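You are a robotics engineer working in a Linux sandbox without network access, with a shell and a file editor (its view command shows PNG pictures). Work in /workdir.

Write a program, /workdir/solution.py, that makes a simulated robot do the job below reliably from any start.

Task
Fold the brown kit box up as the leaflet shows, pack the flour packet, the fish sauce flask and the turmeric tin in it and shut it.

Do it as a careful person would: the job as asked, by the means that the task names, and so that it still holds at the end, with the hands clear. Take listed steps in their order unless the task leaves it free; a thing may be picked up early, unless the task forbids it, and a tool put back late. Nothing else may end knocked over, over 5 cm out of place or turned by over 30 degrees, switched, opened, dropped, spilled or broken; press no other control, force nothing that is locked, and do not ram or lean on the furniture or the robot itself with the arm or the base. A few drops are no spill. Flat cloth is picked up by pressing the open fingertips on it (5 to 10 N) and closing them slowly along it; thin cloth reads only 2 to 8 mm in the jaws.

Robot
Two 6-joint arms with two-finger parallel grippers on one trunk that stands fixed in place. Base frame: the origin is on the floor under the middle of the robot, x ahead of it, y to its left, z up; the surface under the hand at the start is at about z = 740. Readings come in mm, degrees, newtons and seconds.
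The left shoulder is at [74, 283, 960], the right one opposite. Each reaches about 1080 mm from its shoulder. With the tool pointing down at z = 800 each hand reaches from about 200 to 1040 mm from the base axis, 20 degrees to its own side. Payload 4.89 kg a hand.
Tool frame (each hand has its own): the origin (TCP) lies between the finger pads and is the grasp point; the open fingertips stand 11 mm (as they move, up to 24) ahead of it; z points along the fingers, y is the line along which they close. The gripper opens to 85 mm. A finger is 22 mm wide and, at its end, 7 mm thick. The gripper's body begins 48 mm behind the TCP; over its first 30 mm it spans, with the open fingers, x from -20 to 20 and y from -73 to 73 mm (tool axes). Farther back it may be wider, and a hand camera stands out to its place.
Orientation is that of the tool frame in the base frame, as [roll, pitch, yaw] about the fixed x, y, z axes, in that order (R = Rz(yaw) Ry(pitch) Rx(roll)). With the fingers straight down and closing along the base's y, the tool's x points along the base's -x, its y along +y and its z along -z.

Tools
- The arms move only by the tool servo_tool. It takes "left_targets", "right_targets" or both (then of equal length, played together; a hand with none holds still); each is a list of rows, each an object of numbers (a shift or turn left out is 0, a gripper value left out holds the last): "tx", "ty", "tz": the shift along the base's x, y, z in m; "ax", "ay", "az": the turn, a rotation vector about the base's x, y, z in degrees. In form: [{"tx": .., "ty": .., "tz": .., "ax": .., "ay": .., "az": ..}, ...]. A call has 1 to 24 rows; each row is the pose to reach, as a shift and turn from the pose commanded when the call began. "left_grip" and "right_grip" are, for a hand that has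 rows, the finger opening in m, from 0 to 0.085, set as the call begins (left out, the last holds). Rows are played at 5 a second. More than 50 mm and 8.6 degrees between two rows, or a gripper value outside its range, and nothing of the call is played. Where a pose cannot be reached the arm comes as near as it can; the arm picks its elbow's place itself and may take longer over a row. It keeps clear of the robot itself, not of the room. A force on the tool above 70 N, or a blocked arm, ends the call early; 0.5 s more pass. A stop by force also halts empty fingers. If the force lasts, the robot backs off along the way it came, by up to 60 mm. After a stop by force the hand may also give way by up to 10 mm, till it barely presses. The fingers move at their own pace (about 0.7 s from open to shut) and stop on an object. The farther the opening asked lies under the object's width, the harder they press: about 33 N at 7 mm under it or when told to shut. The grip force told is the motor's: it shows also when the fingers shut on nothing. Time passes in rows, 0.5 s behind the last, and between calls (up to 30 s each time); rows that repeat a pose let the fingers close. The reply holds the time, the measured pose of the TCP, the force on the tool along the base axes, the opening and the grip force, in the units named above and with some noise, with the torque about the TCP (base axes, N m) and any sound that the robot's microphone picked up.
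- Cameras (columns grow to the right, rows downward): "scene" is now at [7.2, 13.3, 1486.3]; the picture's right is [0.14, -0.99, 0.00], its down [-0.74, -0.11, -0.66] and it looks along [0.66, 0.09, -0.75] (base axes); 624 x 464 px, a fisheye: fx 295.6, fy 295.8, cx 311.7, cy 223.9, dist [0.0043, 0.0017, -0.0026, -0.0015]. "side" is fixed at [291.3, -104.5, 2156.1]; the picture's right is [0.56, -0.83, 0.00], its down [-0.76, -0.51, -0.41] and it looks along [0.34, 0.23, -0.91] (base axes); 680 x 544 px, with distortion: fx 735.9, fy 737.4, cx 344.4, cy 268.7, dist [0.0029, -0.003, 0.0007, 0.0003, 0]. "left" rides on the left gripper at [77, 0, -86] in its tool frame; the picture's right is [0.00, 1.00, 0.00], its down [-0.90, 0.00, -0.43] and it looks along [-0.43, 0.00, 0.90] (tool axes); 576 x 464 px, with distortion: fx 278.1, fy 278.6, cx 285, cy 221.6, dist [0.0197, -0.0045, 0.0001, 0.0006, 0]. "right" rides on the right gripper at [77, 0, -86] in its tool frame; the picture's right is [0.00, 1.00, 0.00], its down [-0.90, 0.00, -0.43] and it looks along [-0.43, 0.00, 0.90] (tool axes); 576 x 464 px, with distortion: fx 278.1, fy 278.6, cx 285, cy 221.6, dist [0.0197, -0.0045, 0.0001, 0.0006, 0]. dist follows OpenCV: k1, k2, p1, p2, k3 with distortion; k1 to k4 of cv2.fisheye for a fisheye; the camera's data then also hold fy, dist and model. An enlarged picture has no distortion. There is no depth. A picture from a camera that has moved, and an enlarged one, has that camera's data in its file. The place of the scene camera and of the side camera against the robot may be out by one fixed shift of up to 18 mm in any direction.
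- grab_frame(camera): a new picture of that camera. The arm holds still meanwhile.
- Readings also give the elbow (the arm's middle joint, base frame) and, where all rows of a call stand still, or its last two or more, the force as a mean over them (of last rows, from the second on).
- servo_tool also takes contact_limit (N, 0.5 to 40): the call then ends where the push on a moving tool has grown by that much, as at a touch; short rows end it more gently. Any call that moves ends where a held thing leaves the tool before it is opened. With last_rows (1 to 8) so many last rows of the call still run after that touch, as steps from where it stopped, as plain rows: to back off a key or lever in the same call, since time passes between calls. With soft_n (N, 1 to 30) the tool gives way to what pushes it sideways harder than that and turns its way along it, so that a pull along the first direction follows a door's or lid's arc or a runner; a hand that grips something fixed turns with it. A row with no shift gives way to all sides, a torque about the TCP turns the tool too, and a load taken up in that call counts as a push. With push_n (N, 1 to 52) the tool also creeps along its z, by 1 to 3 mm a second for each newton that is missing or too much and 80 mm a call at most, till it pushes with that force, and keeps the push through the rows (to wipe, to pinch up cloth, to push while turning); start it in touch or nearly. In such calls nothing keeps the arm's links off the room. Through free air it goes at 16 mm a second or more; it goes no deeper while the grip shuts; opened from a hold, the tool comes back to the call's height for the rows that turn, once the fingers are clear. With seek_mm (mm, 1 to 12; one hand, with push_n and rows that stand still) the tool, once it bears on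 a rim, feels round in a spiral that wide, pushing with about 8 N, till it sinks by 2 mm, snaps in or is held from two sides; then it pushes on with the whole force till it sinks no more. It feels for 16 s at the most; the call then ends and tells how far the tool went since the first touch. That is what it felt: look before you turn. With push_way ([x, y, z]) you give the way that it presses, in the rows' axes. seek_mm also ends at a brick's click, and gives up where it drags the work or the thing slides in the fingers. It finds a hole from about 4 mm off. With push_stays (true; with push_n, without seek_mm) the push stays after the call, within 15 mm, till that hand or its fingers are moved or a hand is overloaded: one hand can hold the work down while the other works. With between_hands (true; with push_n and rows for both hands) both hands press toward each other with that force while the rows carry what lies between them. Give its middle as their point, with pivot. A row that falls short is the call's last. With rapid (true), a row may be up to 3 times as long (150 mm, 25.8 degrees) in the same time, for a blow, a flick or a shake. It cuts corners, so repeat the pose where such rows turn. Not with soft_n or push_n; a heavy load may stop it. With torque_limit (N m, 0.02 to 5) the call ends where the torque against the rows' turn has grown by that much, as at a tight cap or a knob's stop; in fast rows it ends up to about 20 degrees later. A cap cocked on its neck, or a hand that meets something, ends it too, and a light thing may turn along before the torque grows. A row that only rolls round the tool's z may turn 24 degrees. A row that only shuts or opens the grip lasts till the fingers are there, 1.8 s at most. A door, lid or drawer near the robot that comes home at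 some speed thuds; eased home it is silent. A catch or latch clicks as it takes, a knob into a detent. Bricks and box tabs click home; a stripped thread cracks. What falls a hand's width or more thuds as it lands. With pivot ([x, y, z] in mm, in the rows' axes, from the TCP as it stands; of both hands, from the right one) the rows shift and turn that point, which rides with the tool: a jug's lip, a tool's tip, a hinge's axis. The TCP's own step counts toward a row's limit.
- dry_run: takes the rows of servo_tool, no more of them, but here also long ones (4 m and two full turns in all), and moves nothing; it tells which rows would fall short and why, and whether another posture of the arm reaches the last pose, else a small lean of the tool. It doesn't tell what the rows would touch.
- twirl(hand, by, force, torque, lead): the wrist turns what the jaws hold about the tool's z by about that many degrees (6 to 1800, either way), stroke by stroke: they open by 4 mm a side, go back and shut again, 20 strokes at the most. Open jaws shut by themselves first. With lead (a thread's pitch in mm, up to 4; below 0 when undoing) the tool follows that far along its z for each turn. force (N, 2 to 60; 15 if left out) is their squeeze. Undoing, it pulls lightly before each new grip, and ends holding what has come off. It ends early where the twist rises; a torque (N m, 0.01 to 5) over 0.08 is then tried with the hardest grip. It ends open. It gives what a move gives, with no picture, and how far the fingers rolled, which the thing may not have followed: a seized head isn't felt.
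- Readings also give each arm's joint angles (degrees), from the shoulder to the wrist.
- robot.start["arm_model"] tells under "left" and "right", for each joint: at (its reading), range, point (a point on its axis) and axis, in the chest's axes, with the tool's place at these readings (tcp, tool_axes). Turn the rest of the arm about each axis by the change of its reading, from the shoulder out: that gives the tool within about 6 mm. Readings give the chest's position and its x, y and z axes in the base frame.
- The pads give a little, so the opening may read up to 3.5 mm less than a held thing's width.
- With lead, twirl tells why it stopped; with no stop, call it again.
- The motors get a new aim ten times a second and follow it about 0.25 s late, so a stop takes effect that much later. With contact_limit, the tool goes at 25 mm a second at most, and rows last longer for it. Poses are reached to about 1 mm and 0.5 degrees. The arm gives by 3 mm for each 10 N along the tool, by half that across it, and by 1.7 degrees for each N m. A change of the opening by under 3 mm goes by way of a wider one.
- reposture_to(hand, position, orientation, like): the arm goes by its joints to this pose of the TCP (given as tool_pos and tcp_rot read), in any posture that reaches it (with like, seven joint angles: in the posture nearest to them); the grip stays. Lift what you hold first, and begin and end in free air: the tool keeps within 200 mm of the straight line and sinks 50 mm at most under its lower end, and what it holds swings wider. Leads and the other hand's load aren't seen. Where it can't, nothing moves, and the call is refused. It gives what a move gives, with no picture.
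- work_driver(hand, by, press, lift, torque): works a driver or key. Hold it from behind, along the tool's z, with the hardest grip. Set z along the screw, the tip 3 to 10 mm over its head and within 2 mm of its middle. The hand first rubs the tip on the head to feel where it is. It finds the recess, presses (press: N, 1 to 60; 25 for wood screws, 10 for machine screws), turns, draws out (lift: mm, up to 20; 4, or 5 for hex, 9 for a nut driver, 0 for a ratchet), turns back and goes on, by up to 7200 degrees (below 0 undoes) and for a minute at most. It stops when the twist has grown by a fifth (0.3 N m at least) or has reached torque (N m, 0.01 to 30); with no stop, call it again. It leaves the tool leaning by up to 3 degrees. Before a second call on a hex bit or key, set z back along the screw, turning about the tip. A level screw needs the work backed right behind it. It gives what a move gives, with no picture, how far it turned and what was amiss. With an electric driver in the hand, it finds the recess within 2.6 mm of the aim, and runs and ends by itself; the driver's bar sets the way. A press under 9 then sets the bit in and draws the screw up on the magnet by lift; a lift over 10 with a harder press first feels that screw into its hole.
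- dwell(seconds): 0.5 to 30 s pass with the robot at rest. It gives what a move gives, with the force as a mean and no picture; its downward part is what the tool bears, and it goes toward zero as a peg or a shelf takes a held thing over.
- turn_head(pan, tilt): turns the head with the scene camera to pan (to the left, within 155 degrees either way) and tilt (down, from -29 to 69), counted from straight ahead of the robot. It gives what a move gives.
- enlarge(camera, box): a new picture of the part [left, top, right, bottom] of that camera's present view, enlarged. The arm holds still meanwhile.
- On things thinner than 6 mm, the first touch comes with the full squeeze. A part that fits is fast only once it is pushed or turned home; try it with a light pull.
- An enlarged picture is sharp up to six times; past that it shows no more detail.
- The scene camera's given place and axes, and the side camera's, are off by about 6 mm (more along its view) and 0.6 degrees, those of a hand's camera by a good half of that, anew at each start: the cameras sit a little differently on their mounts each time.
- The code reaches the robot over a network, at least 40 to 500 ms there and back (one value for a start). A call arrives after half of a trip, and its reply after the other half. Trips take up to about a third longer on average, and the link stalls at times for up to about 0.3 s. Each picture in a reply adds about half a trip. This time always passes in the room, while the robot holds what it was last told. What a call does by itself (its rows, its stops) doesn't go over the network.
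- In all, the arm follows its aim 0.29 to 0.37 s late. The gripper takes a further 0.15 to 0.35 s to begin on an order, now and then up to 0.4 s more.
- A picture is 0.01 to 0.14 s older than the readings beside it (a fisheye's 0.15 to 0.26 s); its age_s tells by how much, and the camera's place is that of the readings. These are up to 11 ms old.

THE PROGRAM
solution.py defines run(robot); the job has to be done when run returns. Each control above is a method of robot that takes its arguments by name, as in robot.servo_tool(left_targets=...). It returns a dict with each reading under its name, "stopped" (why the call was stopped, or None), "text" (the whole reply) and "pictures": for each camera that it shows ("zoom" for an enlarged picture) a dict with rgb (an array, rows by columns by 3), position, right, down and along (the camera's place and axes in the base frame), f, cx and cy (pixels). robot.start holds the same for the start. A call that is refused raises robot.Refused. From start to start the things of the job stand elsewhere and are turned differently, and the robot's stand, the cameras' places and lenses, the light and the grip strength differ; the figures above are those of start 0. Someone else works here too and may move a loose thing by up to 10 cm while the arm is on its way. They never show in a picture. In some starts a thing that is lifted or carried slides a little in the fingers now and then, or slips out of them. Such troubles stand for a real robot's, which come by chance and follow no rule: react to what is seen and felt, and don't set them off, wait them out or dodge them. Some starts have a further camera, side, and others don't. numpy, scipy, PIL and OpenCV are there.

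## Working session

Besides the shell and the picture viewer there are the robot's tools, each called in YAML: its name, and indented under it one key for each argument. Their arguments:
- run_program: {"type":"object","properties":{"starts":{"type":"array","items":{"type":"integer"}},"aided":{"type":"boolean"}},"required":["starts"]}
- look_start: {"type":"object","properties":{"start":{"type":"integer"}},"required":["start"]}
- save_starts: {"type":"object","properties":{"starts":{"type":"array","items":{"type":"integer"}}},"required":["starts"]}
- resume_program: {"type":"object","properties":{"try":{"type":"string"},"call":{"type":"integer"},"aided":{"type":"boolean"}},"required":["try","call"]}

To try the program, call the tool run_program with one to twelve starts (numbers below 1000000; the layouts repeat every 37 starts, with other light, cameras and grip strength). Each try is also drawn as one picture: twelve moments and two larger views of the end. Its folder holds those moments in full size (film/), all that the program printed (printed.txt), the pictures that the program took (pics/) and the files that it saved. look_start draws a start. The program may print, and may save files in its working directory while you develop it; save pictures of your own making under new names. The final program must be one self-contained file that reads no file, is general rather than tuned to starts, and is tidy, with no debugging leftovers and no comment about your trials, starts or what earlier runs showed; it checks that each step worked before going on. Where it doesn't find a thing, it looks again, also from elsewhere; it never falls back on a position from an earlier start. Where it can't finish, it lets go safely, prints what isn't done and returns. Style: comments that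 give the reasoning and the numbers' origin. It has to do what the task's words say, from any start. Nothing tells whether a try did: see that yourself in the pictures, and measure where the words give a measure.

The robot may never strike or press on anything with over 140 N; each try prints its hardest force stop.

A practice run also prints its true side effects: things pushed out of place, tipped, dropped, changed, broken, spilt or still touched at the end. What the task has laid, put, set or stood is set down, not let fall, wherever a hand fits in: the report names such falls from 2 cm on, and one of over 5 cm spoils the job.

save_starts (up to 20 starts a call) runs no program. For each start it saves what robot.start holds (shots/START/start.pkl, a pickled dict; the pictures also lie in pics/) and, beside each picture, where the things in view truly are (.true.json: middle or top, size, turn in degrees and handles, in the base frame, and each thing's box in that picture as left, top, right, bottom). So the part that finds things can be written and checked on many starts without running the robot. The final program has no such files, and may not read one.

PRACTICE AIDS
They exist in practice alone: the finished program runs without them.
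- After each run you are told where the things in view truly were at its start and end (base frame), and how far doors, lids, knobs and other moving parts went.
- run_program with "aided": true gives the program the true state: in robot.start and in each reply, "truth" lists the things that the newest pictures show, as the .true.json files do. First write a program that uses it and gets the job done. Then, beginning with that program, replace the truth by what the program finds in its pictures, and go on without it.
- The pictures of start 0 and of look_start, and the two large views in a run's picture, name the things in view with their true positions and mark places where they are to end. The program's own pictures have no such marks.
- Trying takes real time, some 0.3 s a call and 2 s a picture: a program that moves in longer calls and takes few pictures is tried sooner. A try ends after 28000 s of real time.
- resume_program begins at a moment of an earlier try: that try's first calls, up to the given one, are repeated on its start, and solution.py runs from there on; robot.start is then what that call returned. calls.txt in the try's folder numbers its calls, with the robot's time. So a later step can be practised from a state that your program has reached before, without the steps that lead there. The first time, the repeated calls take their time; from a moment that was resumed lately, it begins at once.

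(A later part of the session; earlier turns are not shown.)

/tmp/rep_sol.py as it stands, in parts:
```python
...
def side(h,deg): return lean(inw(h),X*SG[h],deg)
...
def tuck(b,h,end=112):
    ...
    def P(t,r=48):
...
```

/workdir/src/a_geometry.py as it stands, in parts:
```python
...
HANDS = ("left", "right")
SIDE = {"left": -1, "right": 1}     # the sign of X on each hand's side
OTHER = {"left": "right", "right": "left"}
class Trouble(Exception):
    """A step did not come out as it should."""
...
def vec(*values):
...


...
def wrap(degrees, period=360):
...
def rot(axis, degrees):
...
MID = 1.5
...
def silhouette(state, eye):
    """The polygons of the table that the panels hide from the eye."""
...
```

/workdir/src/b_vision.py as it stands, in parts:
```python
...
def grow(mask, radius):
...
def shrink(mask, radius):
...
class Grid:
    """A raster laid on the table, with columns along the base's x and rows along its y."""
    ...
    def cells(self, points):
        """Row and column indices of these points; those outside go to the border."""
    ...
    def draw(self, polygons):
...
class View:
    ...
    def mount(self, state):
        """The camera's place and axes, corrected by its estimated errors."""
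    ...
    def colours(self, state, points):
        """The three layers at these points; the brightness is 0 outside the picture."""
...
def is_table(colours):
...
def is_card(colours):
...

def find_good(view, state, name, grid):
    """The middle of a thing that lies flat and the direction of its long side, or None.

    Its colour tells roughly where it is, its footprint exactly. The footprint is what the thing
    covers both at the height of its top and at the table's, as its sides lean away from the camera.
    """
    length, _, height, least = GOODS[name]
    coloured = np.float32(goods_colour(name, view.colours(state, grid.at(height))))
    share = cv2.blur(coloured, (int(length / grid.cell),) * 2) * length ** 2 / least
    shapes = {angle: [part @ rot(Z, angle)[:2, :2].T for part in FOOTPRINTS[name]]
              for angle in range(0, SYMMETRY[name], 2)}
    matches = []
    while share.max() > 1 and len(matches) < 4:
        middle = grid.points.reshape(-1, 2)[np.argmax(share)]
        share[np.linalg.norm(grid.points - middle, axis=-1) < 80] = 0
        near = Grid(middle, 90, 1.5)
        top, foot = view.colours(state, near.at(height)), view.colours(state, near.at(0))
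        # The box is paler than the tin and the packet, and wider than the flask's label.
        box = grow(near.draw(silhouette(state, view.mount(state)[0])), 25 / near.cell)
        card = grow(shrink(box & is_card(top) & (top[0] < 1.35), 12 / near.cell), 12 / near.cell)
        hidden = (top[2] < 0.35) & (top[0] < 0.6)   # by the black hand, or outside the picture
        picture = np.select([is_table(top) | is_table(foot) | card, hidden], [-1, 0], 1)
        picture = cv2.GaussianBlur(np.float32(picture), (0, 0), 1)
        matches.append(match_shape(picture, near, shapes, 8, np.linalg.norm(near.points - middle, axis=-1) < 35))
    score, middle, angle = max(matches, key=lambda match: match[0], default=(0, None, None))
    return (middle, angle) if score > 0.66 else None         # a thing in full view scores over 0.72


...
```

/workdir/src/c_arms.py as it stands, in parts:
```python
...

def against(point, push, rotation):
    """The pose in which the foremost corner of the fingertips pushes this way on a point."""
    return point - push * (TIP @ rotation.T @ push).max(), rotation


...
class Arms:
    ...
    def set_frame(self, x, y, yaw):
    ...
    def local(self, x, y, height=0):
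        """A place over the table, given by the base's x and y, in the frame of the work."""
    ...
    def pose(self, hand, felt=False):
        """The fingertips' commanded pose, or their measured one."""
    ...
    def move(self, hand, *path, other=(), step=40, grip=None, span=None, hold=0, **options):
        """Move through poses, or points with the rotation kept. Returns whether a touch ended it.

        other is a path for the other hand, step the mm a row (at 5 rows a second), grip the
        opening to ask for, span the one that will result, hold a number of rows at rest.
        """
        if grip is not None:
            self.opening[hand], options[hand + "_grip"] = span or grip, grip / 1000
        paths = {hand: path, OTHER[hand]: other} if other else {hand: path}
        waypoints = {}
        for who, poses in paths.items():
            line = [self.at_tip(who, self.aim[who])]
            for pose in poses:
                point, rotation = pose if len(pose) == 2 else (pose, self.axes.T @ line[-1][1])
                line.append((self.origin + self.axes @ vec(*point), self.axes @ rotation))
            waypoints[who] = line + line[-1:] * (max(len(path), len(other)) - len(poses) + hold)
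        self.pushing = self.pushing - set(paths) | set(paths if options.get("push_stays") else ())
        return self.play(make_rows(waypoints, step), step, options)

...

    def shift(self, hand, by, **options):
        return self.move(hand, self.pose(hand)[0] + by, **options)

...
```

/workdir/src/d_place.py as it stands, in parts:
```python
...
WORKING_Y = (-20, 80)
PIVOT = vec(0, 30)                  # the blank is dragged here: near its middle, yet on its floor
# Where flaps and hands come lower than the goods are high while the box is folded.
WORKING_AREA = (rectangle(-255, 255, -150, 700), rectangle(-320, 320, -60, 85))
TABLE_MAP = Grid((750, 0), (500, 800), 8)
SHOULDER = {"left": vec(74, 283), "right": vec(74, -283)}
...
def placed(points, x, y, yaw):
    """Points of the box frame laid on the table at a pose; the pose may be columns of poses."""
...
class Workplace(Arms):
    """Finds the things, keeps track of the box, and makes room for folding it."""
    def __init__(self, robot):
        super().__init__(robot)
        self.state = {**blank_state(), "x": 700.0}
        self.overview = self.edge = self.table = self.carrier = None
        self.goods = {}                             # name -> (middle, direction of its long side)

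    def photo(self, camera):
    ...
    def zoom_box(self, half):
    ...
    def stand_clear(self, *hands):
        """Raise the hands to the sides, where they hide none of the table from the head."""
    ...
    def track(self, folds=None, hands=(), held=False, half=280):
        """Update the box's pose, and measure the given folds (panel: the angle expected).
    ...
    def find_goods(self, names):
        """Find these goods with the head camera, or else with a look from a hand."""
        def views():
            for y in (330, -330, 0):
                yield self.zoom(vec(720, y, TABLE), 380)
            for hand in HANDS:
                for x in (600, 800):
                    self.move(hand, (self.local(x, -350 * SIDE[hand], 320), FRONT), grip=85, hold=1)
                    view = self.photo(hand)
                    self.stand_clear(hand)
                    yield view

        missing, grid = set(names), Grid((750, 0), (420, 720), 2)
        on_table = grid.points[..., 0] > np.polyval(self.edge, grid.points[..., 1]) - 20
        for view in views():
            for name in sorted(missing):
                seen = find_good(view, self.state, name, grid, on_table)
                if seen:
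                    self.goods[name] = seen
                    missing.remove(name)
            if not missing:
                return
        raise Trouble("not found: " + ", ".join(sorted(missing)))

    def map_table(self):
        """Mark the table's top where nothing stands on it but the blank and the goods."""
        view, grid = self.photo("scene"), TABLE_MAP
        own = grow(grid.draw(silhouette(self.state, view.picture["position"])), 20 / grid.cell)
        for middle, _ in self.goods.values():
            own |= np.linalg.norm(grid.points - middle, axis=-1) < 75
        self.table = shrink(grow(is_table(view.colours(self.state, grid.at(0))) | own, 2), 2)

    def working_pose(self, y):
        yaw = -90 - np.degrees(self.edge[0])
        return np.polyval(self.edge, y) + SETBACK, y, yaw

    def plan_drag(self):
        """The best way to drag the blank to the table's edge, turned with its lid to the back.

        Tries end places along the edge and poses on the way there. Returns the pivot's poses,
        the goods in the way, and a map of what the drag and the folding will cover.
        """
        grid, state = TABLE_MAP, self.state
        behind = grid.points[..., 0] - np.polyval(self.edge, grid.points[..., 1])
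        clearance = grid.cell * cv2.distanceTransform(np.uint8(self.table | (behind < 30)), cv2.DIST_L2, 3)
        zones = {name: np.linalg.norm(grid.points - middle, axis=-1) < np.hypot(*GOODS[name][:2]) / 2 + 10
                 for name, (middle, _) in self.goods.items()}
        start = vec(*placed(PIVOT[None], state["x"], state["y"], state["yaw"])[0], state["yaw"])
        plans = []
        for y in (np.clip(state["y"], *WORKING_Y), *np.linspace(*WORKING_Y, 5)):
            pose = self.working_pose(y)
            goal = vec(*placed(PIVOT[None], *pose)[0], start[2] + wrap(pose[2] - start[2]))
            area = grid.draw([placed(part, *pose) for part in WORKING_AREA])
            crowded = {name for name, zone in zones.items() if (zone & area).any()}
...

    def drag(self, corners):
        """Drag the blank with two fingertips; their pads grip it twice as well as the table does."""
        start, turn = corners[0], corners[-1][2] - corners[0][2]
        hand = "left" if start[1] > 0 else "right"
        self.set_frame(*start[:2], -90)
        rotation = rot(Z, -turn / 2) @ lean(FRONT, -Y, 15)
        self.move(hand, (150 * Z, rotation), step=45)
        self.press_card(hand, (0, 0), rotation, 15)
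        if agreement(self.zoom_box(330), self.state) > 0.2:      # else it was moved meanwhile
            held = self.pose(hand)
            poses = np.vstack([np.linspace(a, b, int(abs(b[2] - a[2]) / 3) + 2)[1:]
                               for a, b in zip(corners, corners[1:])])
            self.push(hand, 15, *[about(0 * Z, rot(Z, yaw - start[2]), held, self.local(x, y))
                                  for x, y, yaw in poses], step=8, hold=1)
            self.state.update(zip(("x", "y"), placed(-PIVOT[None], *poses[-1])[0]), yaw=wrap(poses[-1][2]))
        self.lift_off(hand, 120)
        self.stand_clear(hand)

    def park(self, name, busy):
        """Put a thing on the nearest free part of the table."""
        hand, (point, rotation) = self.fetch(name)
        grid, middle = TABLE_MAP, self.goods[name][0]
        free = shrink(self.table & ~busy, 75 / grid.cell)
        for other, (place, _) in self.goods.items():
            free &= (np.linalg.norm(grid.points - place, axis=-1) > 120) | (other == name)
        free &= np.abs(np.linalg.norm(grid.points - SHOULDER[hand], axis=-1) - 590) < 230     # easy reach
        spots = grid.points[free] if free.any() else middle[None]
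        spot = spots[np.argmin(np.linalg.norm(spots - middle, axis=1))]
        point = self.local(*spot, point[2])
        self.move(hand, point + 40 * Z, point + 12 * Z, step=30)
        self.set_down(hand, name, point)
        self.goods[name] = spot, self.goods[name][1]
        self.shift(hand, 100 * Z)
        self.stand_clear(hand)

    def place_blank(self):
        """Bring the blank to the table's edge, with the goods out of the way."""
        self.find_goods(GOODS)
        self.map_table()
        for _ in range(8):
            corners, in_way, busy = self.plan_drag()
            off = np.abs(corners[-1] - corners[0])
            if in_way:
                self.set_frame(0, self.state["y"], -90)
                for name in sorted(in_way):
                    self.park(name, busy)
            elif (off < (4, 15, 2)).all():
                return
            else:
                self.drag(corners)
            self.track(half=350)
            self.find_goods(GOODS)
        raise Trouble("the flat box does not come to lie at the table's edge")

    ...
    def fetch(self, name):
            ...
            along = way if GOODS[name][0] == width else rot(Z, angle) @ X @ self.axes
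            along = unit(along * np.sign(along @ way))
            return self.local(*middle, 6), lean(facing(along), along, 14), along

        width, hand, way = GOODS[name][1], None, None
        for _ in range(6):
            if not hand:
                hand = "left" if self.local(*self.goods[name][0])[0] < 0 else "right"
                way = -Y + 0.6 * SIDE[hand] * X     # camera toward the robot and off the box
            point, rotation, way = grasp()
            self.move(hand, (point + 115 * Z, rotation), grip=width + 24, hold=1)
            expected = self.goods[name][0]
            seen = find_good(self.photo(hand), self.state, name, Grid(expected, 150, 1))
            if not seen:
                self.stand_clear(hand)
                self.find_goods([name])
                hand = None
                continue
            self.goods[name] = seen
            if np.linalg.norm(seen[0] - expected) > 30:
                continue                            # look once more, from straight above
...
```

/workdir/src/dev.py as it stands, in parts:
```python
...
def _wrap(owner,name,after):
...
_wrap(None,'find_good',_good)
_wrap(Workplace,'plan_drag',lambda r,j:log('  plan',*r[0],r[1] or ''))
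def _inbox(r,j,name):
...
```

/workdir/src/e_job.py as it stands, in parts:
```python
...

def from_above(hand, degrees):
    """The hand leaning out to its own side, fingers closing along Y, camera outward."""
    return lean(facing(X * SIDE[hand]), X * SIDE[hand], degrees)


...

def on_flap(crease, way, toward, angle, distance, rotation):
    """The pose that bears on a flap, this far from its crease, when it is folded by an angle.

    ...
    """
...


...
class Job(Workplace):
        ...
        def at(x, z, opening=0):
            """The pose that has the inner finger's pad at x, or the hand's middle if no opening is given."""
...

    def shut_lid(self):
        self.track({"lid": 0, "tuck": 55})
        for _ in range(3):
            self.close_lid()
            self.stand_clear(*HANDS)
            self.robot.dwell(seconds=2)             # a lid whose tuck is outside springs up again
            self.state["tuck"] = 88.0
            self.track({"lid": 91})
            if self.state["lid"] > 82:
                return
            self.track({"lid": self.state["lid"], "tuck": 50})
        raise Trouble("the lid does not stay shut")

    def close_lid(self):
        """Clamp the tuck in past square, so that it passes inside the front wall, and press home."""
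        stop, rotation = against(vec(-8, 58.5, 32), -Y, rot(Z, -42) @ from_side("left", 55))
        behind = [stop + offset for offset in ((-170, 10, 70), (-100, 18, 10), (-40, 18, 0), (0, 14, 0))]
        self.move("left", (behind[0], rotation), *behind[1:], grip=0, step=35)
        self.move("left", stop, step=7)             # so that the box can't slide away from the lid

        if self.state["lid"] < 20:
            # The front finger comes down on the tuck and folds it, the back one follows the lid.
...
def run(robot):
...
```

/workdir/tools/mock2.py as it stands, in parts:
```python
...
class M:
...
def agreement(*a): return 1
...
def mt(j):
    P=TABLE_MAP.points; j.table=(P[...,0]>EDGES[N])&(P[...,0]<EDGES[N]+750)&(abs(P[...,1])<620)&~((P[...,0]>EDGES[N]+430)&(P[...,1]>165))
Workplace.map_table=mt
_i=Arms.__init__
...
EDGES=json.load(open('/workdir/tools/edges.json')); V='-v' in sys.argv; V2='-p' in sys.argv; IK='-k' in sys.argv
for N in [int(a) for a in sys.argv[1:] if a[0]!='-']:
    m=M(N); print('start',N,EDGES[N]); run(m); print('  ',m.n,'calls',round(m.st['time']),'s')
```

```bash
cd /workdir && python3 - <<'E'
p='src/d_place.py'; s=open(p).read()
a=s.index('    def drag(self'); b=s.index('    def park(')
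s=s[:a]+'''    def drag(self, corners):
        """Drag the blank under both hands' fingertips, whose pads grip it better than the table.

        One stroke turns it by 50 degrees at most, so that the hands stay side by side.
        """
        start = corners[0]
        poses = np.vstack([np.linspace(a, b, int(abs(b[2] - a[2]) / 4) + 2)[1:]
                           for a, b in zip(corners, corners[1:])])
        poses = poses[np.abs(poses[:, 2] - start[2]) < 50]
        self.set_frame(*start[:2], -90)

        def both(x, y, yaw, height):
            reach = 100 * rot(Z, yaw - (start[2] + poses[-1][2]) / 2) @ X
            return [against(self.local(x, y, 2 * MID + height) + SIDE[hand] * reach, -Z, from_above(hand, 15))
                    for hand in HANDS]

        self.move_both(both(*start, 150), both(*start, 5), grip=0)
        self.move_both(both(*start, -5), step=2, hold=1)        # the arms give, and press with 12 N
        if agreement(self.zoom_box(330), self.state) > 0.2:     # else it was moved meanwhile
            self.move_both(*[both(*pose, -5) for pose in poses], step=10, hold=1)
            start = poses[-1]
            self.state.update(zip(("x", "y"), placed(-PIVOT[None], *start)[0]), yaw=wrap(start[2]))
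        self.move_both([(self.pose(hand)[0] + 120 * Z, self.pose(hand)[1]) for hand in HANDS], step=30)
        self.stand_clear(*HANDS)

'''+s[b:]
s=s.replace('''            start = poses[-1]
            self.state.update(zip(("x", "y"), placed(-PIVOT[None], *start)[0]), yaw=wrap(start[2]))
''','''            self.state.update(zip(("x", "y"), placed(-PIVOT[None], *poses[-1])[0]), yaw=wrap(poses[-1][2]))
''')
s=s.replace('''        on_table = grid.points[..., 0] > np.polyval(self.edge, grid.points[..., 1]) - 20
''','').replace("name, grid, on_table)","name, grid)").replace("Grid((750, 0), (420, 720), 2)","Grid((750, 0), (420, 720), 3)").replace("Grid(expected, 150, 1)","Grid(expected, 150, 2)")
open(p,'w').write(s)
p='src/c_arms.py'; s=open(p).read()
s=s.replace('''            self.opening[hand], options[hand + "_grip"] = span or grip, grip / 1000
        paths = {hand: path, OTHER[hand]: other} if other else {hand: path}
''','''            self.opening[hand], options[hand + "_grip"] = span or grip, grip / 1000
        paths = {hand: path, OTHER[hand]: other} if other else {hand: path}
''')
s=s.replace('''    def shift(self, hand, by, **options):''','''    def move_both(self, *pairs, grip=None, **options):
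        """Move both hands through pairs of poses, the left one first in each."""
        if grip is not None:
            self.opening["right"], options["right_grip"] = grip, grip / 1000
        left, right = zip(*pairs)
        self.move("left", *left, other=right, grip=grip, **options)

    def shift(self, hand, by, **options):''')
e=open('src/e_job.py').read()
a=e.index('def from_above'); b=e.index('def on_flap')
s=s.replace('def against(',e[a:b]+'def against(')
open('src/e_job.py','w').write(e[:a]+e[b:])
open(p,'w').write(s)
E
python3 tools/mock2.py 30 2 34 18 -k | cut -c1-150 | head -40
```

```text
start 30 500
  IK call 143 ['fetch', 'pack', '<lambda>'] right [  -3.   76.    6.   76.   77. -116.] 28
  IK call 144 ['fetch', 'pack', '<lambda>'] right [  -3.   78.    6.   78.   77. -116.] 23
  IK call 145 ['fetch', 'pack', '<lambda>'] right [  -3.   82.    6.   82.   77. -116.] 14
  IK call 146 ['grip', 'fetch', 'pack'] right [  -3.   81.   10.   86.   77. -116.] 12
  IK call 147 ['shift', 'fetch', 'pack'] right [  -3.   82.    6.   82.   77. -116.] 15
The box is folded, packed and shut.
   218 calls 588 s
start 2 456
The box is folded, packed and shut.
   209 calls 564 s
start 34 600
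The box is folded, packed and shut.
   222 calls 588 s
start 18 541
The box is folded, packed and shut.
   218 calls 590 s
```

```bash
cd /workdir && python3 - <<'E'
p='src/d_place.py'; s=open(p).read()
s=s.replace('''                way = -Y + 0.6 * SIDE[hand] * X     # camera toward the robot and off the box
''','''                way = np.r_[SHOULDER[hand] - self.goods[name][0], 0] @ self.axes    # reaches farthest
''')
open(p,'w').write(s)
p='src/dev.py'; s=open(p).read()
s=s.replace("_wrap(Workplace,'plan_drag'","_wrap(Workplace,'fetch',lambda r,j,name:j.photo(r[0]))\n_wrap(Workplace,'plan_drag'")
open(p,'w').write(s)
E
python3 tools/mock2.py 30 6 25 17 -k | cut -c1-150 | head -40; ./build dev
```

```text
start 30 500
The box is folded, packed and shut.
   218 calls 585 s
start 6 549
The box is folded, packed and shut.
   197 calls 532 s
start 25 592
The box is folded, packed and shut.
   217 calls 571 s
start 17 538
The box is folded, packed and shut.
   197 calls 534 s
1522 solution.py
```

run_program:
  starts: [3]
  aided: true

```text
start 3: the program ran to its end; ended at 853 s after 352 calls; force stops 0; side effects: none; picture: runs/035_start3/film.png
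truly, at the start (base frame, mm): brown kit box middle [651.0, -37.0, 741.0], turned -110.0 degrees; flour packet middle [734.0, 324.0, 748.0], turned 14.0 degrees; brown kit box inside top [654.0, -38.0, 743.0], turned -110.0 degrees; fish sauce flask middle [623.0, -345.0, 748.0], turned -62.0 degrees; turmeric tin middle [832.0, -438.0, 748.0], turned -107.0 degrees; brown kit box left front ear middle [603.0, 103.0, 741.0], turned to -0.0 degrees (shut 90.0, open 0.0); brown kit box right inner wall middle [580.0, -233.0, 741.0], turned to 0.0 degrees (shut 90.0, open 0.0); brown kit box left wall top middle [708.0, 123.0, 741.0], turned to 0.0 degrees (shut 90.0, open 0.0); brown kit box left outer wall middle [695.0, 86.0, 741.0], turned to -0.0 degrees (shut 90.0, open 0.0); brown kit box left inner wall middle [721.0, 160.0, 741.0], turned to 0.0 degrees (shut 90.0, open 0.0); brown kit box right wall top middle [593.0, -197.0, 741.0], turned to 0.0 degrees (shut 90.0, open 0.0); brown kit box front wall middle [563.0, -5.0, 741.0], turned to -0.0 degrees (shut 90.0, open 0.0); brown kit box right outer wall middle [607.0, -159.0, 741.0], turned to -0.0 degrees (shut 90.0, open 0.0); brown kit box right front ear middle [525.0, -114.0, 741.0], turned to -0.0 degrees (shut 90.0, open 0.0); brown kit box left back ear middle [776.0, 41.0, 741.0], turned to 0.0 degrees (shut 90.0, open 0.0); brown kit box right back ear middle [698.0, -176.0, 741.0], turned to 0.0 degrees (shut 90.0, open 0.0)
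truly, at the end (base frame, mm): brown kit box middle [583.0, -18.0, 741.0], turned -93.0 degrees; flour packet middle [584.0, 12.0, 751.0], turned -4.0 degrees; brown kit box inside top [587.0, -19.0, 743.0], turned -93.0 degrees; fish sauce flask middle [581.0, -54.0, 751.0], turned -2.0 degrees; turmeric tin middle [584.0, 4.0, 768.0], turned -99.0 degrees; brown kit box right wall top middle [578.0, -108.0, 814.0], turned to 92.7 degrees (shut 90.0, open 0.0); brown kit box right front ear middle [547.0, -107.0, 777.0], turned to 89.5 degrees (shut 90.0, open 0.0)
truly, parts that move: brown kit box left front ear turns from 90 (shut) to 0 (open) degrees: -0 at the start, -21.1 to 172 on the way, 89.5 at the end; brown kit box right inner wall turns from 90 (shut) to 0 (open) degrees: 0 at the start, 0 to 109.4 on the way, 86.7 at the end; brown kit box left wall top turns from 90 (shut) to 0 (open) degrees: 0 at the start, 0 to 94.1 on the way, 91.1 at the end; brown kit box left outer wall turns from 90 (shut) to 0 (open) degrees: -0 at the start, -0.1 to 90.4 on the way, 89.6 at the end; brown kit box left inner wall turns from 90 (shut) to 0 (open) degrees: 0 at the start, 0 to 138.9 on the way, 88.3 at the end; brown kit box right wall top turns from 90 (shut) to 0 (open) degrees: 0 at the start, 0 to 99.4 on the way, 92.7 at the end; brown kit box front wall turns from 90 (shut) to 0 (open) degrees: -0 at the start, -4.3 to 144.2 on the way, 89.2 at the end; brown kit box right outer wall turns from 90 (shut) to 0 (open) degrees: -0 at the start, -0 to 90.3 on the way, 89.6 at the end
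Stopped: the lid does not stay shut. Not done: shut the lid.
```

```bash
cd /workdir && ./last | cut -c1-230
```

```text
/workdir/runs/035_start3
  search 656 -36 -108 score 0.90
  search 650 -42 -108 score 0.90
  survey x650.0 y-37.4 yaw-110.0 err[-1.  -0.4  0. ]  edge 497.8 0.35 scene[-0.6  8.5  6.2 -0.2 -0.3 -0.1 -0. ] left[ 0.5  0.8  0.3 -0.   0.2 -0.2  0.4] right[ 1.2  2.5  0.1 -0.3 -0.2  0.3  0.3]
== survey call 14 t29 real36 
  good@15 scene flour packet [735. 324.] 14 err[1. 0.] 0
  good@16 scene fish sauce flask [ 621.  -346.5] 296 err[-2.  -1.5] -2
  good@16 scene turmeric tin [ 831. -441.] 0 err[-1. -3.] -0
  plan [ 678.2  -47.6 -110. ] [ 640.4  -33.9 -100.2] [602.7 -20.2 -90.3] {'fish sauce flask'}
  good@19 right fish sauce flask [ 623.5 -345. ] 298 err[0.5 0. ] 0
  track@30 place_blank n402 a0.98 x649.8 y-37.5 yaw-110.0 err[-1.2 -0.5  0. ] 
  good@31 scene flour packet [735. 324.] 14 err[1. 0.] 0
  good@32 scene fish sauce flask [ 624. -426.] 296 err[-2. -3.] -2
  good@32 scene turmeric tin [ 831. -441.] 0 err[-1. -3.] -0
  plan [ 678.   -47.8 -110. ] [ 640.4  -34.  -100.2] [602.7 -20.2 -90.3] 
34 t74 move_both<drag l [-98.   16.9   5.1] F[-0.2  1.8  7.6] w0.0 r [ 99.5 -16.2   5. ] F[ 3.3 -2.8 10.8] w0.3 
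36 t78 move_both<drag l [-125.3  -92.2    5.1] F[-0.2  2.4  6.9] w0.0 r [ 72.5 -55.6   5.1] F[3.  2.9 8.8] w0.3 
  track@39 place_blank n358 a0.88 x594.1 y-17.4 yaw-99.7 err[-0.9 -0.4  0.3] 
  good@40 scene flour packet [735. 324.] 14 err[1. 0.] 0
  good@41 scene fish sauce flask [ 624. -426.] 296 err[-2. -3.] -2
  good@41 scene turmeric tin [ 831. -441.] 0 err[-1. -3.] -0
  plan [623.7 -22.5 -99.7] [613.2 -21.3 -95. ] [602.7 -20.2 -90.3] 
43 t96 move_both<drag l [-99.3   8.3   5.2] F[-0.8 -1.9  7.5] w0.0 r [100.4  -7.    5. ] F[ 2.6 -1.5  8.8] w0.3 
45 t99 move_both<drag l [-102.6  -27.2    5.1] F[-0.5  3.4  6.9] w0.0 r [ 98.5 -10.4   5. ] F[2.5 1.5 9.7] w0.3 
  track@48 place_blank n351 a0.85 x583.2 y-16.8 yaw-96.2 err[-0.8 -0.8 -0.2] 
  good@49 scene flour packet [735. 324.] 14 err[1. 0.] 0
  good@50 scene fish sauce flask [ 624. -426.] 296 err[-2. -3.] -2
  good@50 scene turmeric tin [ 831. -441.] 0 err[-1. -3.] -0
  plan [613.  -20.  -96.2] [607.9 -20.1 -93.3] [602.7 -20.2 -90.3] 
52 t117 move_both<drag l [-100.1    4.9    5.1] F[-0.1 -1.5  8.3] w0.0 r [100.1  -4.8   5.1] F[ 1.  -3.1 10.9] w0.3 
54 t120 move_both<drag l [-100.8  -13.     5. ] F[0.3 3.5 7.4] w0.0 r [100.6  -4.6   5.1] F[-1.3  0.2  8.1] w0.3 
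  track@57 place_blank n344 a0.85 x579.3 y-18.0 yaw-94.4 err[-0.7  0.  -0.4] 
  good@58 scene flour packet [735. 324.] 14 err[1. 0.] 0
  good@59 scene fish sauce flask [ 624. -426.] 296 err[-2. -3.] -2
  good@59 scene turmeric tin [ 831. -441.] 0 err[-1. -3.] -0
  plan [609.2 -20.2 -94.4] [606.  -20.2 -92.4] [602.7 -20.2 -90.3] 
61 t138 move_both<drag l [-100.1    3.5    5.1] F[ 0.5 -2.3  9.4] w0.0 r [101.   -3.5   5.1] F[ 0.5 -4.1 11.1] w0.3 
63 t140 move_both<drag l [-100.9   -6.6    5. ] F[-0.2  4.3  8.3] w0.0 r [100.5  -2.6   5. ] F[ 2.  -3.1 11.7] w0.3 
  track@66 place_blank n345 a0.84 x577.6 y-18.3 yaw-92.8 err[-0.4 -0.3  0.2] 
  good@67 scene flour packet [735. 324.] 14 err[1. 0.] 0
  good@68 scene fish sauce flask [ 624. -426.] 296 err[-2. -3.] -2
  good@68 scene turmeric tin [ 831. -441.] 0 err[-1. -3.] -0
  plan [607.6 -19.8 -92.8] [605.2 -20.  -91.6] [602.7 -20.2 -90.3] 
70 t159 move_both<drag l [-99.5   3.    5. ] F[ 0.4 -2.4  8.5] w0.0 r [99.5 -1.8  5. ] F[-0.  -2.4  8.2] w0.3 
72 t161 move_both<drag l [-99.6  -3.8   5.2] F[-1.1  4.2  9.3] w0.0 r [99.6 -1.5  5. ] F[ 0.5 -1.2  8.7] w0.3 
  track@75 place_blank n345 a0.84 x575.6 y-18.9 yaw-91.8 err[-0.4  0.1  0.2] 
  good@76 scene flour packet [735. 324.] 14 err[1. 0.] 0
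  good@77 scene fish sauce flask [ 624. -426.] 296 err[-2. -3.] -2
  good@77 scene turmeric tin [ 831. -441.] 0 err[-1. -3.] -0
  plan [605.6 -19.8 -91.8] [604.1 -20.  -91.1] [602.7 -20.2 -90.3] 
== place_blank call 77 t166 real240 
88 t204 raise_back_wall<fold_back_wall r [50.1 23.6 43.7] F[-1.  11.6  3.1] w0.3 
  track@93 fold_back_wall n282 a0.73 x573.6 y-17.0 yaw-91.1 err[-0.4 -0.  -0.1] back=73.9(73.3)
== fold_back_wall call 93 t220 real301 b=73.3
106 t251 raise_front_wall<fold_front_wall r [ 51.4 -11.6  35.9] F[ 3.4 -4.6  7. ] w0.3 
  track@111 fold_front_wall n369 a0.82 x574.9 y-17.9 yaw-90.6 err[-1.1 -0.9 -0.6] front=85.3(85.9) back=69.9(69.5)
== fold_front_wall call 111 t282 real391 b=69.5 f=85.9 lfe=-9.0 rfe=-9.0
  track@116 hold_front_wall<fold_ears n311 x572.2 y-17.6 yaw-90.6 err[-0.8 -0.6 -0.6] front=89.2(90.0)
  track@126 fold_ear_pair<fold_ears n321 x572.9 y-17.5 yaw-90.3 err[-1.1 -0.5 -0.3] right back ear=77.7(78.1) right front ear=87.0(88.9) back=66.6(66.2)
  track@130 fold_ears n404 a0.92 x572.9 y-17.5 yaw-90.4 err[-1.1 -0.5 -0.4] front=85.7(86.3) back=66.7(66.2)
  track@136 hold_front_wall<fold_ears n329 x570.9 y-17.6 yaw-90.6 err[-1.1 -0.6 -0.6] front=89.5(90.3)
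  track@147 fold_ear_pair<fold_ears n328 x571.8 y-17.8 yaw-90.8 err[-1.2 -0.8  0.2] left back ear=78.7(78.8) left front ear=86.0(89.9) back=65.8(65.4)
== fold_ears call 147 t386 real562 b=65.4 f=90.0 lfe=89.9 lbe=78.8 rfe=88.9 rbe=78.0
  track@152 get_under_side_flap<fold_left_wall n319 x572.1 y-18.9 yaw-90.9 err[-0.9 -0.9  0.1] left outer=14.0(13.4)
  track@159 fold_left_wall n548 a0.93 x572.7 y-19.1 yaw-90.8 err[-1.3 -1.1  0.2] front=85.8(86.6) back=65.8(65.3) left outer=36.9(36.6) left top=1.2(1.3) left inner=1.3(1.3)
  track@165 hold_back_wall_upright<fold_left_wall n271 x575.9 y-18.8 yaw-92.4 err[-1.1 -0.8 -0.4] back=88.4(88.5) left outer=34.6(34.4)
175 t458 push<roll_wall l [-91.    4.2   7.1] F[-5.5 -9.5 46.4] w9.7 heard: click, click
176 t459 roll_wall<fold_left_wall l [-89.7   3.9   7.2] F[ 0.3 -2.5 15.7] w18.4 
== fold_left_wall call 176 t459 real691 b=91.1 f=86.3 lfe=89.7 lbe=89.6 lo=90.0 li=86.2 lt=94.1 lw=-3.4 rfe=88.6 rbe=89.3
  track@181 fold_right_wall n237 x573.0 y-18.3 yaw-92.5 err[-1.  -0.3  0.5] front=85.9(86.5) back=90.5(91.0)
  track@186 get_under_side_flap<fold_right_wall n186 x594.0 y-19.2 yaw-92.5 err[ 0.  -0.2  0.5] right outer=12.5(12.6)
198 t501 roll_wall<fold_right_wall r [86.6  4.  21.1] F[-10.8  -0.1   3.2] w27.1 
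201 t509 push<roll_wall r [90.7  5.3  7.1] F[ 4.5 -6.3 46.5] w9.4 heard: click, click
202 t511 roll_wall<fold_right_wall r [90.8  4.5  7.3] F[ 0.9 -0.8 14.2] w17.9 
203 t513 grip<fold_right_wall r [90.   4.4  7.5] F[-0.2 -1.4 15.7] w20.2 
  track@207 fold_right_wall n246 a0.85 x593.7 y-20.1 yaw-93.0 err[-1.3 -0.1 -0. ] lid=-4.4(-1.1)
== fold_right_wall call 207 t522 real788 b=87.5 f=86.5 lfe=89.5 lbe=89.5 lo=89.6 li=87.5 lt=92.0 rfe=89.5 rbe=89.5 ro=89.6 ri=86.2 rt=93.2
  good@209 right fish sauce flask [ 626.5 -422.5] 298 err[0.5 0.5] 0
  track@216 pack n242 a0.84 x593.5 y-20.0 yaw-93.0 err[-1.5 -0.  -0. ] 
  packed fish sauce flask [32.8  4.2 11. ] yaw -3.0 tilt 0
== pack call 223 t555 real821 
  good@225 left flour packet [734. 325.] 14 err[0. 1.] 0
  track@232 pack n244 a0.83 x593.5 y-20.1 yaw-93.0 err[-1.5 -0.1 -0. ] 
  packed flour packet [-31.3   3.8  11. ] yaw -4.0 tilt 0
== pack call 239 t584 real856 
  good@241 right turmeric tin [ 832. -437.] 0 err[0. 1.] -0
  track@248 pack n242 a0.84 x593.6 y-20.1 yaw-93.1 err[-1.4 -0.1 -0.1] 
  packed turmeric tin [-24.3   3.1  28. ] yaw -99.0 tilt 0
== pack call 255 t617 real885 
  track@256 fold_lid_flaps n247 a0.84 x593.6 y-19.9 yaw-93.1 err[-1.4  0.1 -0.1] lid=-4.5(-1.1)
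  track@260 fold_lid_flaps n191 x592.0 y-20.3 yaw-93.0 err[-1.  -1.3  0. ] 
  track@264 fold_flap<fold_lid_flaps n253 x591.7 y-19.6 yaw-93.3 err[-1.3 -0.6 -0.3] tuck=56.9(55.8) lid=-1.5(2.4)
  track@270 fold_flap<fold_lid_flaps n240 x591.9 y-19.5 yaw-93.3 err[-1.1 -0.5 -0.3] right wing=89.2(88.8) lid=-1.6(2.4)
  track@277 hold_front_wall<fold_lid_flaps n203 x591.3 y-19.2 yaw-93.4 err[-1.7 -0.2 -0.4] front=89.1(89.3)
  track@285 fold_flap<fold_lid_flaps n222 x591.9 y-19.4 yaw-93.6 err[-1.1 -0.4 -0.6] left wing=91.1(132.1) lid=-0.5(-2.0)
== fold_lid_flaps call 287 t698 real1051 b=90.4 f=89.9 t=55.2 lfe=89.5 lbe=89.5 lo=89.6 li=88.1 lt=91.3 lw=90.8 rfe=89.5 rbe=89.5 ro=89.6 ri=86.6 rt=92.8 rw=83.7
  track@288 shut_lid n243 a0.78 x591.8 y-19.7 yaw-93.5 err[-1.2 -0.7 -0.5] lid=-0.6(-1.3) tuck=55.0(55.2)
299 t728 close_lid<shut_lid r [ -0.6 -44.9  70.5] F[-0.7  1.5  8.3] w78.7 
  track@305 shut_lid n245 a0.90 x581.5 y-18.5 yaw-93.2 err[-1.5 -0.5 -0.2] lid=48.2(91.4)
  track@306 shut_lid n247 a0.85 x581.0 y-18.9 yaw-93.3 err[-2.  -0.9 -0.3] lid=50.1(91.4) tuck=50.4(88.3)
  track@325 shut_lid n247 a0.91 x581.0 y-19.0 yaw-93.3 err[-2.  -1.  -0.3] lid=48.1(91.4)
  track@326 shut_lid n247 a0.85 x581.0 y-18.9 yaw-93.3 err[-2.  -0.9 -0.3] lid=50.1(91.4) tuck=50.4(88.3)
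  track@345 shut_lid n246 a0.92 x581.0 y-19.0 yaw-93.2 err[-2.  -1.  -0.2] lid=48.1(91.4)
  track@346 shut_lid n246 a0.85 x581.0 y-18.8 yaw-93.3 err[-2.  -0.8 -0.3] lid=50.0(91.4) tuck=50.4(88.3)
```

```bash
cd /workdir
grep -h "drag" runs/033_start20/moves.txt runs/034_start3/moves.txt | grep "push" | cut -c1-120 | head -12; grep -n "def to_edge" -A16 exp/p.py; sed -n '/^288 /,/^306 /p' L/moves.txt | cut -c1-130
```

```text
50 t89 push<drag l [  0.8 -11.6   5.9] F[-1.4  0.6  1.6] w59.9 stopped in row 4 (left hand): the held thing left the too
51 t95 push<drag l [  16.7 -167.3   -3.1] F[ 0.6  3.9 11. ] w62.7 
51 t105 push<drag r [-27.7 -73.1  -3. ] F[ 2.6  4.  13.7] w67.5 
73 t144 push<drag r [-3.9 -6.4  4.5] F[ 1.   3.5 13.8] w62.9 
95 t183 push<drag r [-3.6 -3.2  4.4] F[ 3.5  0.7 13.5] w62.6 
117 t222 push<drag r [-3.9 -3.2  4.3] F[ 2.   2.5 13.8] w62.8 
139 t262 push<drag r [-2.9 -3.   3.9] F[ 1.8 -0.2 16.5] w63.2 
25:def to_edge(b,dy):
26-    R=lean(CAMF,-Y,15)
27-    b.go(left=[((0,0,150),R)],step=45)
28-    press(b,'left',(0,10),R,60,15,'hold'); drag(b,'left',Y*dy,15)
29-    lift(b,'left',30); rebox(b,'edge',keep=False)
30-def back_wall(b):
31-    RL=lean(CAMF,-Y,30); R0=lean(CAML,X,60); R1=rot(Z,32)@lean(CAML,X,52)
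32-    b.go(left=[against((20,-115,12),-Z,lean(CAMF,-Y,15))],right=[((170,272,120),R0),(130,272,20)],grip={'right':0},step=40)
33-    b.go(left=[b.pose('left')[0]-Z*19],step=3); b.snap(label='seesaw',half=300,at=(0,80,30))
34-    b.go(right=[(110,272,14),(45,272,14)],step=15)
35-    b.go(left=[b.pose('left')[0]+Z*25],step=4); rebox(b,'rest',half=300,at=(0,80,30))
36-    press(b,'left',(20,-30),RL,60,30,'hold'); rebox(b,'held',keep=False)
37-    H=(50,56.5,1.5)
38-    P=lambda a,r,R:against(*wallpt(H,Y,a,r),R)
39-    mix=lambda t:Rot.from_rotvec(Rot.from_matrix(R1@R0.T).as_rotvec()*t).as_matrix()@R0
40-    b.go(right=[P(a,215,mix(np.clip((a-20)/60,0,1))) for a in range(10,101,10)],step=25,tag='up'); 
41-    b.go(right=[P(102,55,R1)],step=25,tag='slide'); 
288 enlarge {'camera': 'scene', 'box': [229, 137, 404, 312]} zoom<zoom_box
   agreement 0.78
  track@288 shut_lid n243 a0.78 x591.8 y-19.7 yaw-93.5 err[-1.2 -0.7 -0.5] lid=-0.6(-1.3) tuck=55.0(55.2)
289 t704 close_lid<shut_lid l [-7.2 82.3 32.8] F[0.6 0.1 0.3] w0.0 
290 t705 close_lid<shut_lid l [-8.3 67.1 33. ] F[-0.2  0.4  0.4] w0.0 
291 t708 close_lid<shut_lid r [ -0.8  50.3 250. ] F[-0.7 -0.1  0.6] w54.9 
292 t712 close_lid<shut_lid r [ -0.1  -7.  135.2] F[1.2 0.6 5.3] w56.8 
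293 t714 close_lid<shut_lid r [  0.   -3.8 130.9] F[0.4 0.9 1.4] w46.5 stopped in row 4 (right hand): the held thing left the tool
294 t715 close_lid<shut_lid r [ -0.   -3.5 129.5] F[0.2 0.  4.5] w46.1 
295 t719 close_lid<shut_lid r [  0.  -21.8  93.8] F[-1.7 -0.   2.5] w46.5 
296 t721 close_lid<shut_lid r [  0.5 -26.9 100.3] F[0.8 0.4 1.9] w45.4 
297 t723 close_lid<shut_lid r [ -1.  -42.   99.8] F[-0.8  1.3  1.6] w76.9 
298 t725 close_lid<shut_lid r [ -0.6 -46.7  79.2] F[0.6 0.2 3.6] w77.3 
299 t728 close_lid<shut_lid r [ -0.6 -44.9  70.5] F[-0.7  1.5  8.3] w78.7 
300 t730 close_lid<shut_lid r [ -0.4 -45.6  91.3] F[ 0.5 -0.2  0.5] w76.1 
301 t731 close_lid<shut_lid r [  0.5 -46.3 192. ] F[ 0.5  0.2 -0.6] w75.8 
302 t734 close_lid<shut_lid l [-177.5   76.9  100.9] F[-0.2  0.4  0.4] w0.0 
303 t738 stand_clear<shut_lid l [-438.  -220.   301.9] F[-0.2 -0.8 -0.2] w0.0 r [ 419.  -168.1  300.2] F[-0.   0.5  0.5] w75.8 
304 dwell {'seconds': 2} shut_lid
305 enlarge {'camera': 'scene', 'box': [229, 137, 404, 312]} zoom<zoom_box
   agreement 0.90
  track@305 shut_lid n245 a0.90 x581.5 y-18.5 yaw-93.2 err[-1.5 -0.5 -0.2] lid=48.2(91.4)
306 enlarge {'camera': 'scene', 'box': [228, 138, 405, 315]} zoom<zoom_box
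```

View /workdir/runs/035_start3/film.png

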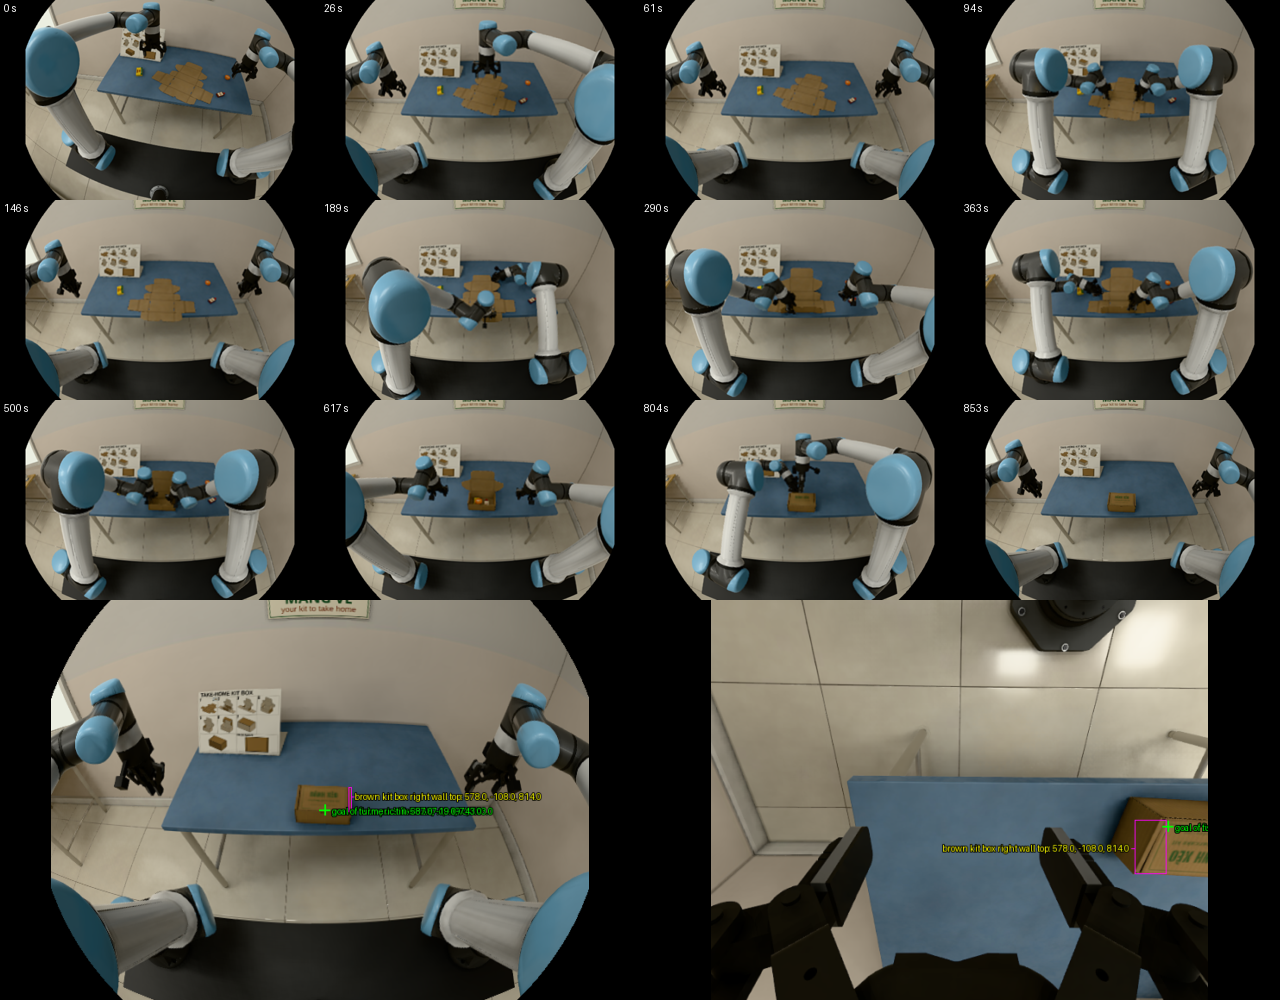

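```bash
cd /workdir && python3 - <<'E'
p='src/d_place.py'; s=open(p).read()
a=s.index('    def drag(self'); b=s.index('    def park(')
s=s[:a]+'''    def plan_stroke(self, corners):
        """The longest first part of a drag that the hands can do side by side with one hold.

        Returns the pivot's poses, and for each the places of the left and the right fingertips.
        """
        poses = np.vstack([np.linspace(a, b, int(abs(b[2] - a[2]) / 4) + 4, endpoint=False)
                           for a, b in zip(corners, corners[1:])] + corners[-1:])
        strokes = []
        for pair in (*DRAG_POINTS, *DRAG_POINTS[:, ::-1]):
            places = placed(pair - PIVOT, *poses.T[..., None])
            apart = places[:, 0, 1] - places[:, 1, 1]
            fine = ((self.behind(places) > 25) & (self.clearance[TABLE_MAP.cells(places)] > 55)
                    & (np.linalg.norm(places - list(SHOULDER.values()), axis=-1) < 850))
            count = np.argmin(np.r_[fine.all(1) & (apart > 240), False])
            strokes.append((count, apart[0], poses[:count], places[:count]))
        count, _, poses, places = max(strokes, key=lambda stroke: stroke[:2])
        if count < 2:
            raise Trouble("there is no hold to drag the flat box by")
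        return poses, places

    def drag(self, corners):
        """Drag the blank under the shut fingertips of both hands."""
        def both(pair, height):
            return [against(self.local(*place, 2 * MID + height), -Z, from_above(hand, 15))
                    for hand, place in zip(HANDS, pair)]

        poses, places = self.plan_stroke(corners)
        self.move_both(both(places[0], 150), both(places[0], 5), grip=0)
        self.move_both(both(places[0], -5), step=2, hold=1)     # the arms give, and press with 9 N
        if agreement(self.zoom_box(330), self.state) > 0.2:     # else it was moved meanwhile
            self.move_both(*[both(pair, -5) for pair in places[1:]], step=10, hold=1)
            x, y = placed(-PIVOT[None], *poses[-1])[0]
            self.state.update(x=x, y=y, yaw=wrap(poses[-1][2]))
        self.move_both([(point + 120 * Z, rotation) for point, rotation in map(self.pose, HANDS)], step=30)
        self.stand_clear(*HANDS)

'''+s[b:]
s=s.replace('''PIVOT = vec(0, 30)                  # the blank is dragged here: near its middle, yet on its floor
''','''PIVOT = vec(0, 30)                  # about the middle of the flat blank
# Pairs of places to drag the blank by: side flaps, ear and wing, front wall and tuck. Fingertips
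# grip card only 1.4 times as well as the table does, so to turn it they must be far apart.
DRAG_POINTS = np.array([[(-205, 0), (205, 0)], [(-118, -92), (108, 192)],
                        [(-108, 192), (118, -92)], [(30, -105), (30, 275)]], float)
''')
s=s.replace('''        behind = grid.points[..., 0] - np.polyval(self.edge, grid.points[..., 1])
        clearance = grid.cell * cv2.distanceTransform(np.uint8(self.table | (behind < 30)), cv2.DIST_L2, 3)
''','''        behind, clearance = self.behind(grid.points), self.clearance
''')
s=s.replace('''        self.table = shrink(grow(is_table(view.colours(self.state, grid.at(0))) | own, 2), 2)
''','''        self.table = shrink(grow(is_table(view.colours(self.state, grid.at(0))) | own, 2), 2)
        free = np.uint8(self.table | (self.behind(grid.points) < 30))
        self.clearance = grid.cell * cv2.distanceTransform(free, cv2.DIST_L2, 3)

    def behind(self, places):
        """How far these places lie behind the table's front edge."""
        return places[..., 0] - np.polyval(self.edge, places[..., 1])
''')
s=s.replace("self.overview = self.edge = self.table = self.carrier = None","self.overview = self.edge = self.table = self.clearance = self.carrier = None")
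s=s.replace('''            if in_way:
                self.set_frame(0, self.state["y"], -90)
                for name in sorted(in_way):
                    self.park(name, busy)
            elif (off < (4, 15, 2)).all():
                return
            else:
                self.drag(corners)
''','''            if not in_way and (off < (4, 15, 2)).all():
                return
            self.set_frame(0, self.state["y"], -90)
            for name in sorted(in_way):
                self.park(name, busy)
            if not in_way:
                self.drag(corners)
''').replace("for _ in range(8):\n            corners","for _ in range(12):\n            corners")
open(p,'w').write(s)

p='src/e_job.py'; s=open(p).read()
a=s.index('    def shut_lid'); b=s.index('    def close_lid')
s=s[:a]+'''    def shut_lid(self):
        self.track({"lid": 0, "tuck": 55})
        for _ in range(3):
            self.close_lid()
            if self.lid_is_shut():
                self.stand_clear(*HANDS)
                return
            self.track({"lid": 55, "tuck": 50}, hands=["right"])
        raise Trouble("the lid does not stay shut")

    def lid_is_shut(self):
        """A lid whose tuck is outside springs up again. That shows from the side, not from the head."""
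        self.move("right", ((120, 0, 250), from_above("right", 15)), grip=85, hold=10)
        self.state.update({"lid": 91.0, "tuck": 88.0})
        self.track(hands=["right"])
        view, grid = self.photo("right"), Grid(self.origin, 400, 2)
        shut = grid.draw(silhouette(self.state, view.mount(self.state)[0]))
        stray = is_card(view.colours(self.state, grid.at(0))) & grow(shut, 20) & ~grow(shut, 4)
        return shrink(stray & (self.behind(grid.points) > 5), 1).sum() * grid.cell ** 2 < 300

'''+s[b:]
open(p,'w').write(s)
p='tools/mock2.py'; s=open(p).read()
s=s.replace("(P[...,1]>165))\n","(P[...,1]>165)); j.clearance=8*cv2.distanceTransform(np.uint8(j.table|(j.behind(P)<30)),cv2.DIST_L2,3)\nJob.lid_is_shut=lambda j:(j.move('right',((120,0,250),from_above('right',15)),grip=85,hold=10),1)[1]\n_ps=Workplace.plan_stroke\ndef ps(j,c):\n    r=_ps(j,c); j.k=getattr(j,'k',[])+[round(r[0][-1][2]-r[0][0][2])]; return r\nWorkplace.plan_stroke=ps\n")
s=s.replace("m=M(N); print('start',N,EDGES[N]); run(m); print('  ',m.n,'calls',round(m.st['time']),'s')","m=M(N); print('start',N,EDGES[N],end=': '); run(m); print('  ',m.n,'calls',round(m.st['time']),'s',getattr(J,'k',0))")
open(p,'w').write(s)
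E
python3 tools/mock2.py $(seq 0 36) | sed 's/The box is folded, packed and shut.//; s/Not done.*//' | paste - - | awk '{$4="";$5="";$6="";$7=""; printf "%s | ",$0} END{print ""}' | tr -s ' '
```

```text
start 0 543: [0] | start 1 548: [24] | start 2 456: [72, 27, 12] | start 3 501: [20] | start 4 406: [-19] | start 5 447: [-2] | start 6 549: [-19] | start 7 547: [2] | start 8 498: [10] | start 9 547: [16] | start 10 403: [23] | start 11 498: [52, 30, 12] | start 12 453: [21, 13] | start 13 550: [14] | start 14 452: [9] | start 15 394: [-31] | start 16 548: [10] | start 17 538: [28] | start 18 541: [-81, -28, -14] | start 19 504: [13, 13] | start 20 402: [2] | start 21 452: [-67, -12] | start 22 458: [-69, -11] | start 23 499: [-63, -28, -14] | start 24 549: [31] | start 25 592: [-14] | start 26 454: [-67, -15] | start 27 449: [6] | start 28 452: [32] | start 29 445: [13] | start 30 500: [-93, -43] | start 31 448: [-26] | start 32 452: [-20] | start 33 448: [-47, -11] | start 34 600: [62, 11] | start 35 547: [56, 10] | start 36 493: [-60, -30, -11] | 
```

```bash
cd /workdir && python3 tools/mock2.py 2 11 18 21 23 30 34 35 36 15 10 -k | grep IK | cut -c1-120 | head -20; ./build dev
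```

```text
1549 solution.py
```

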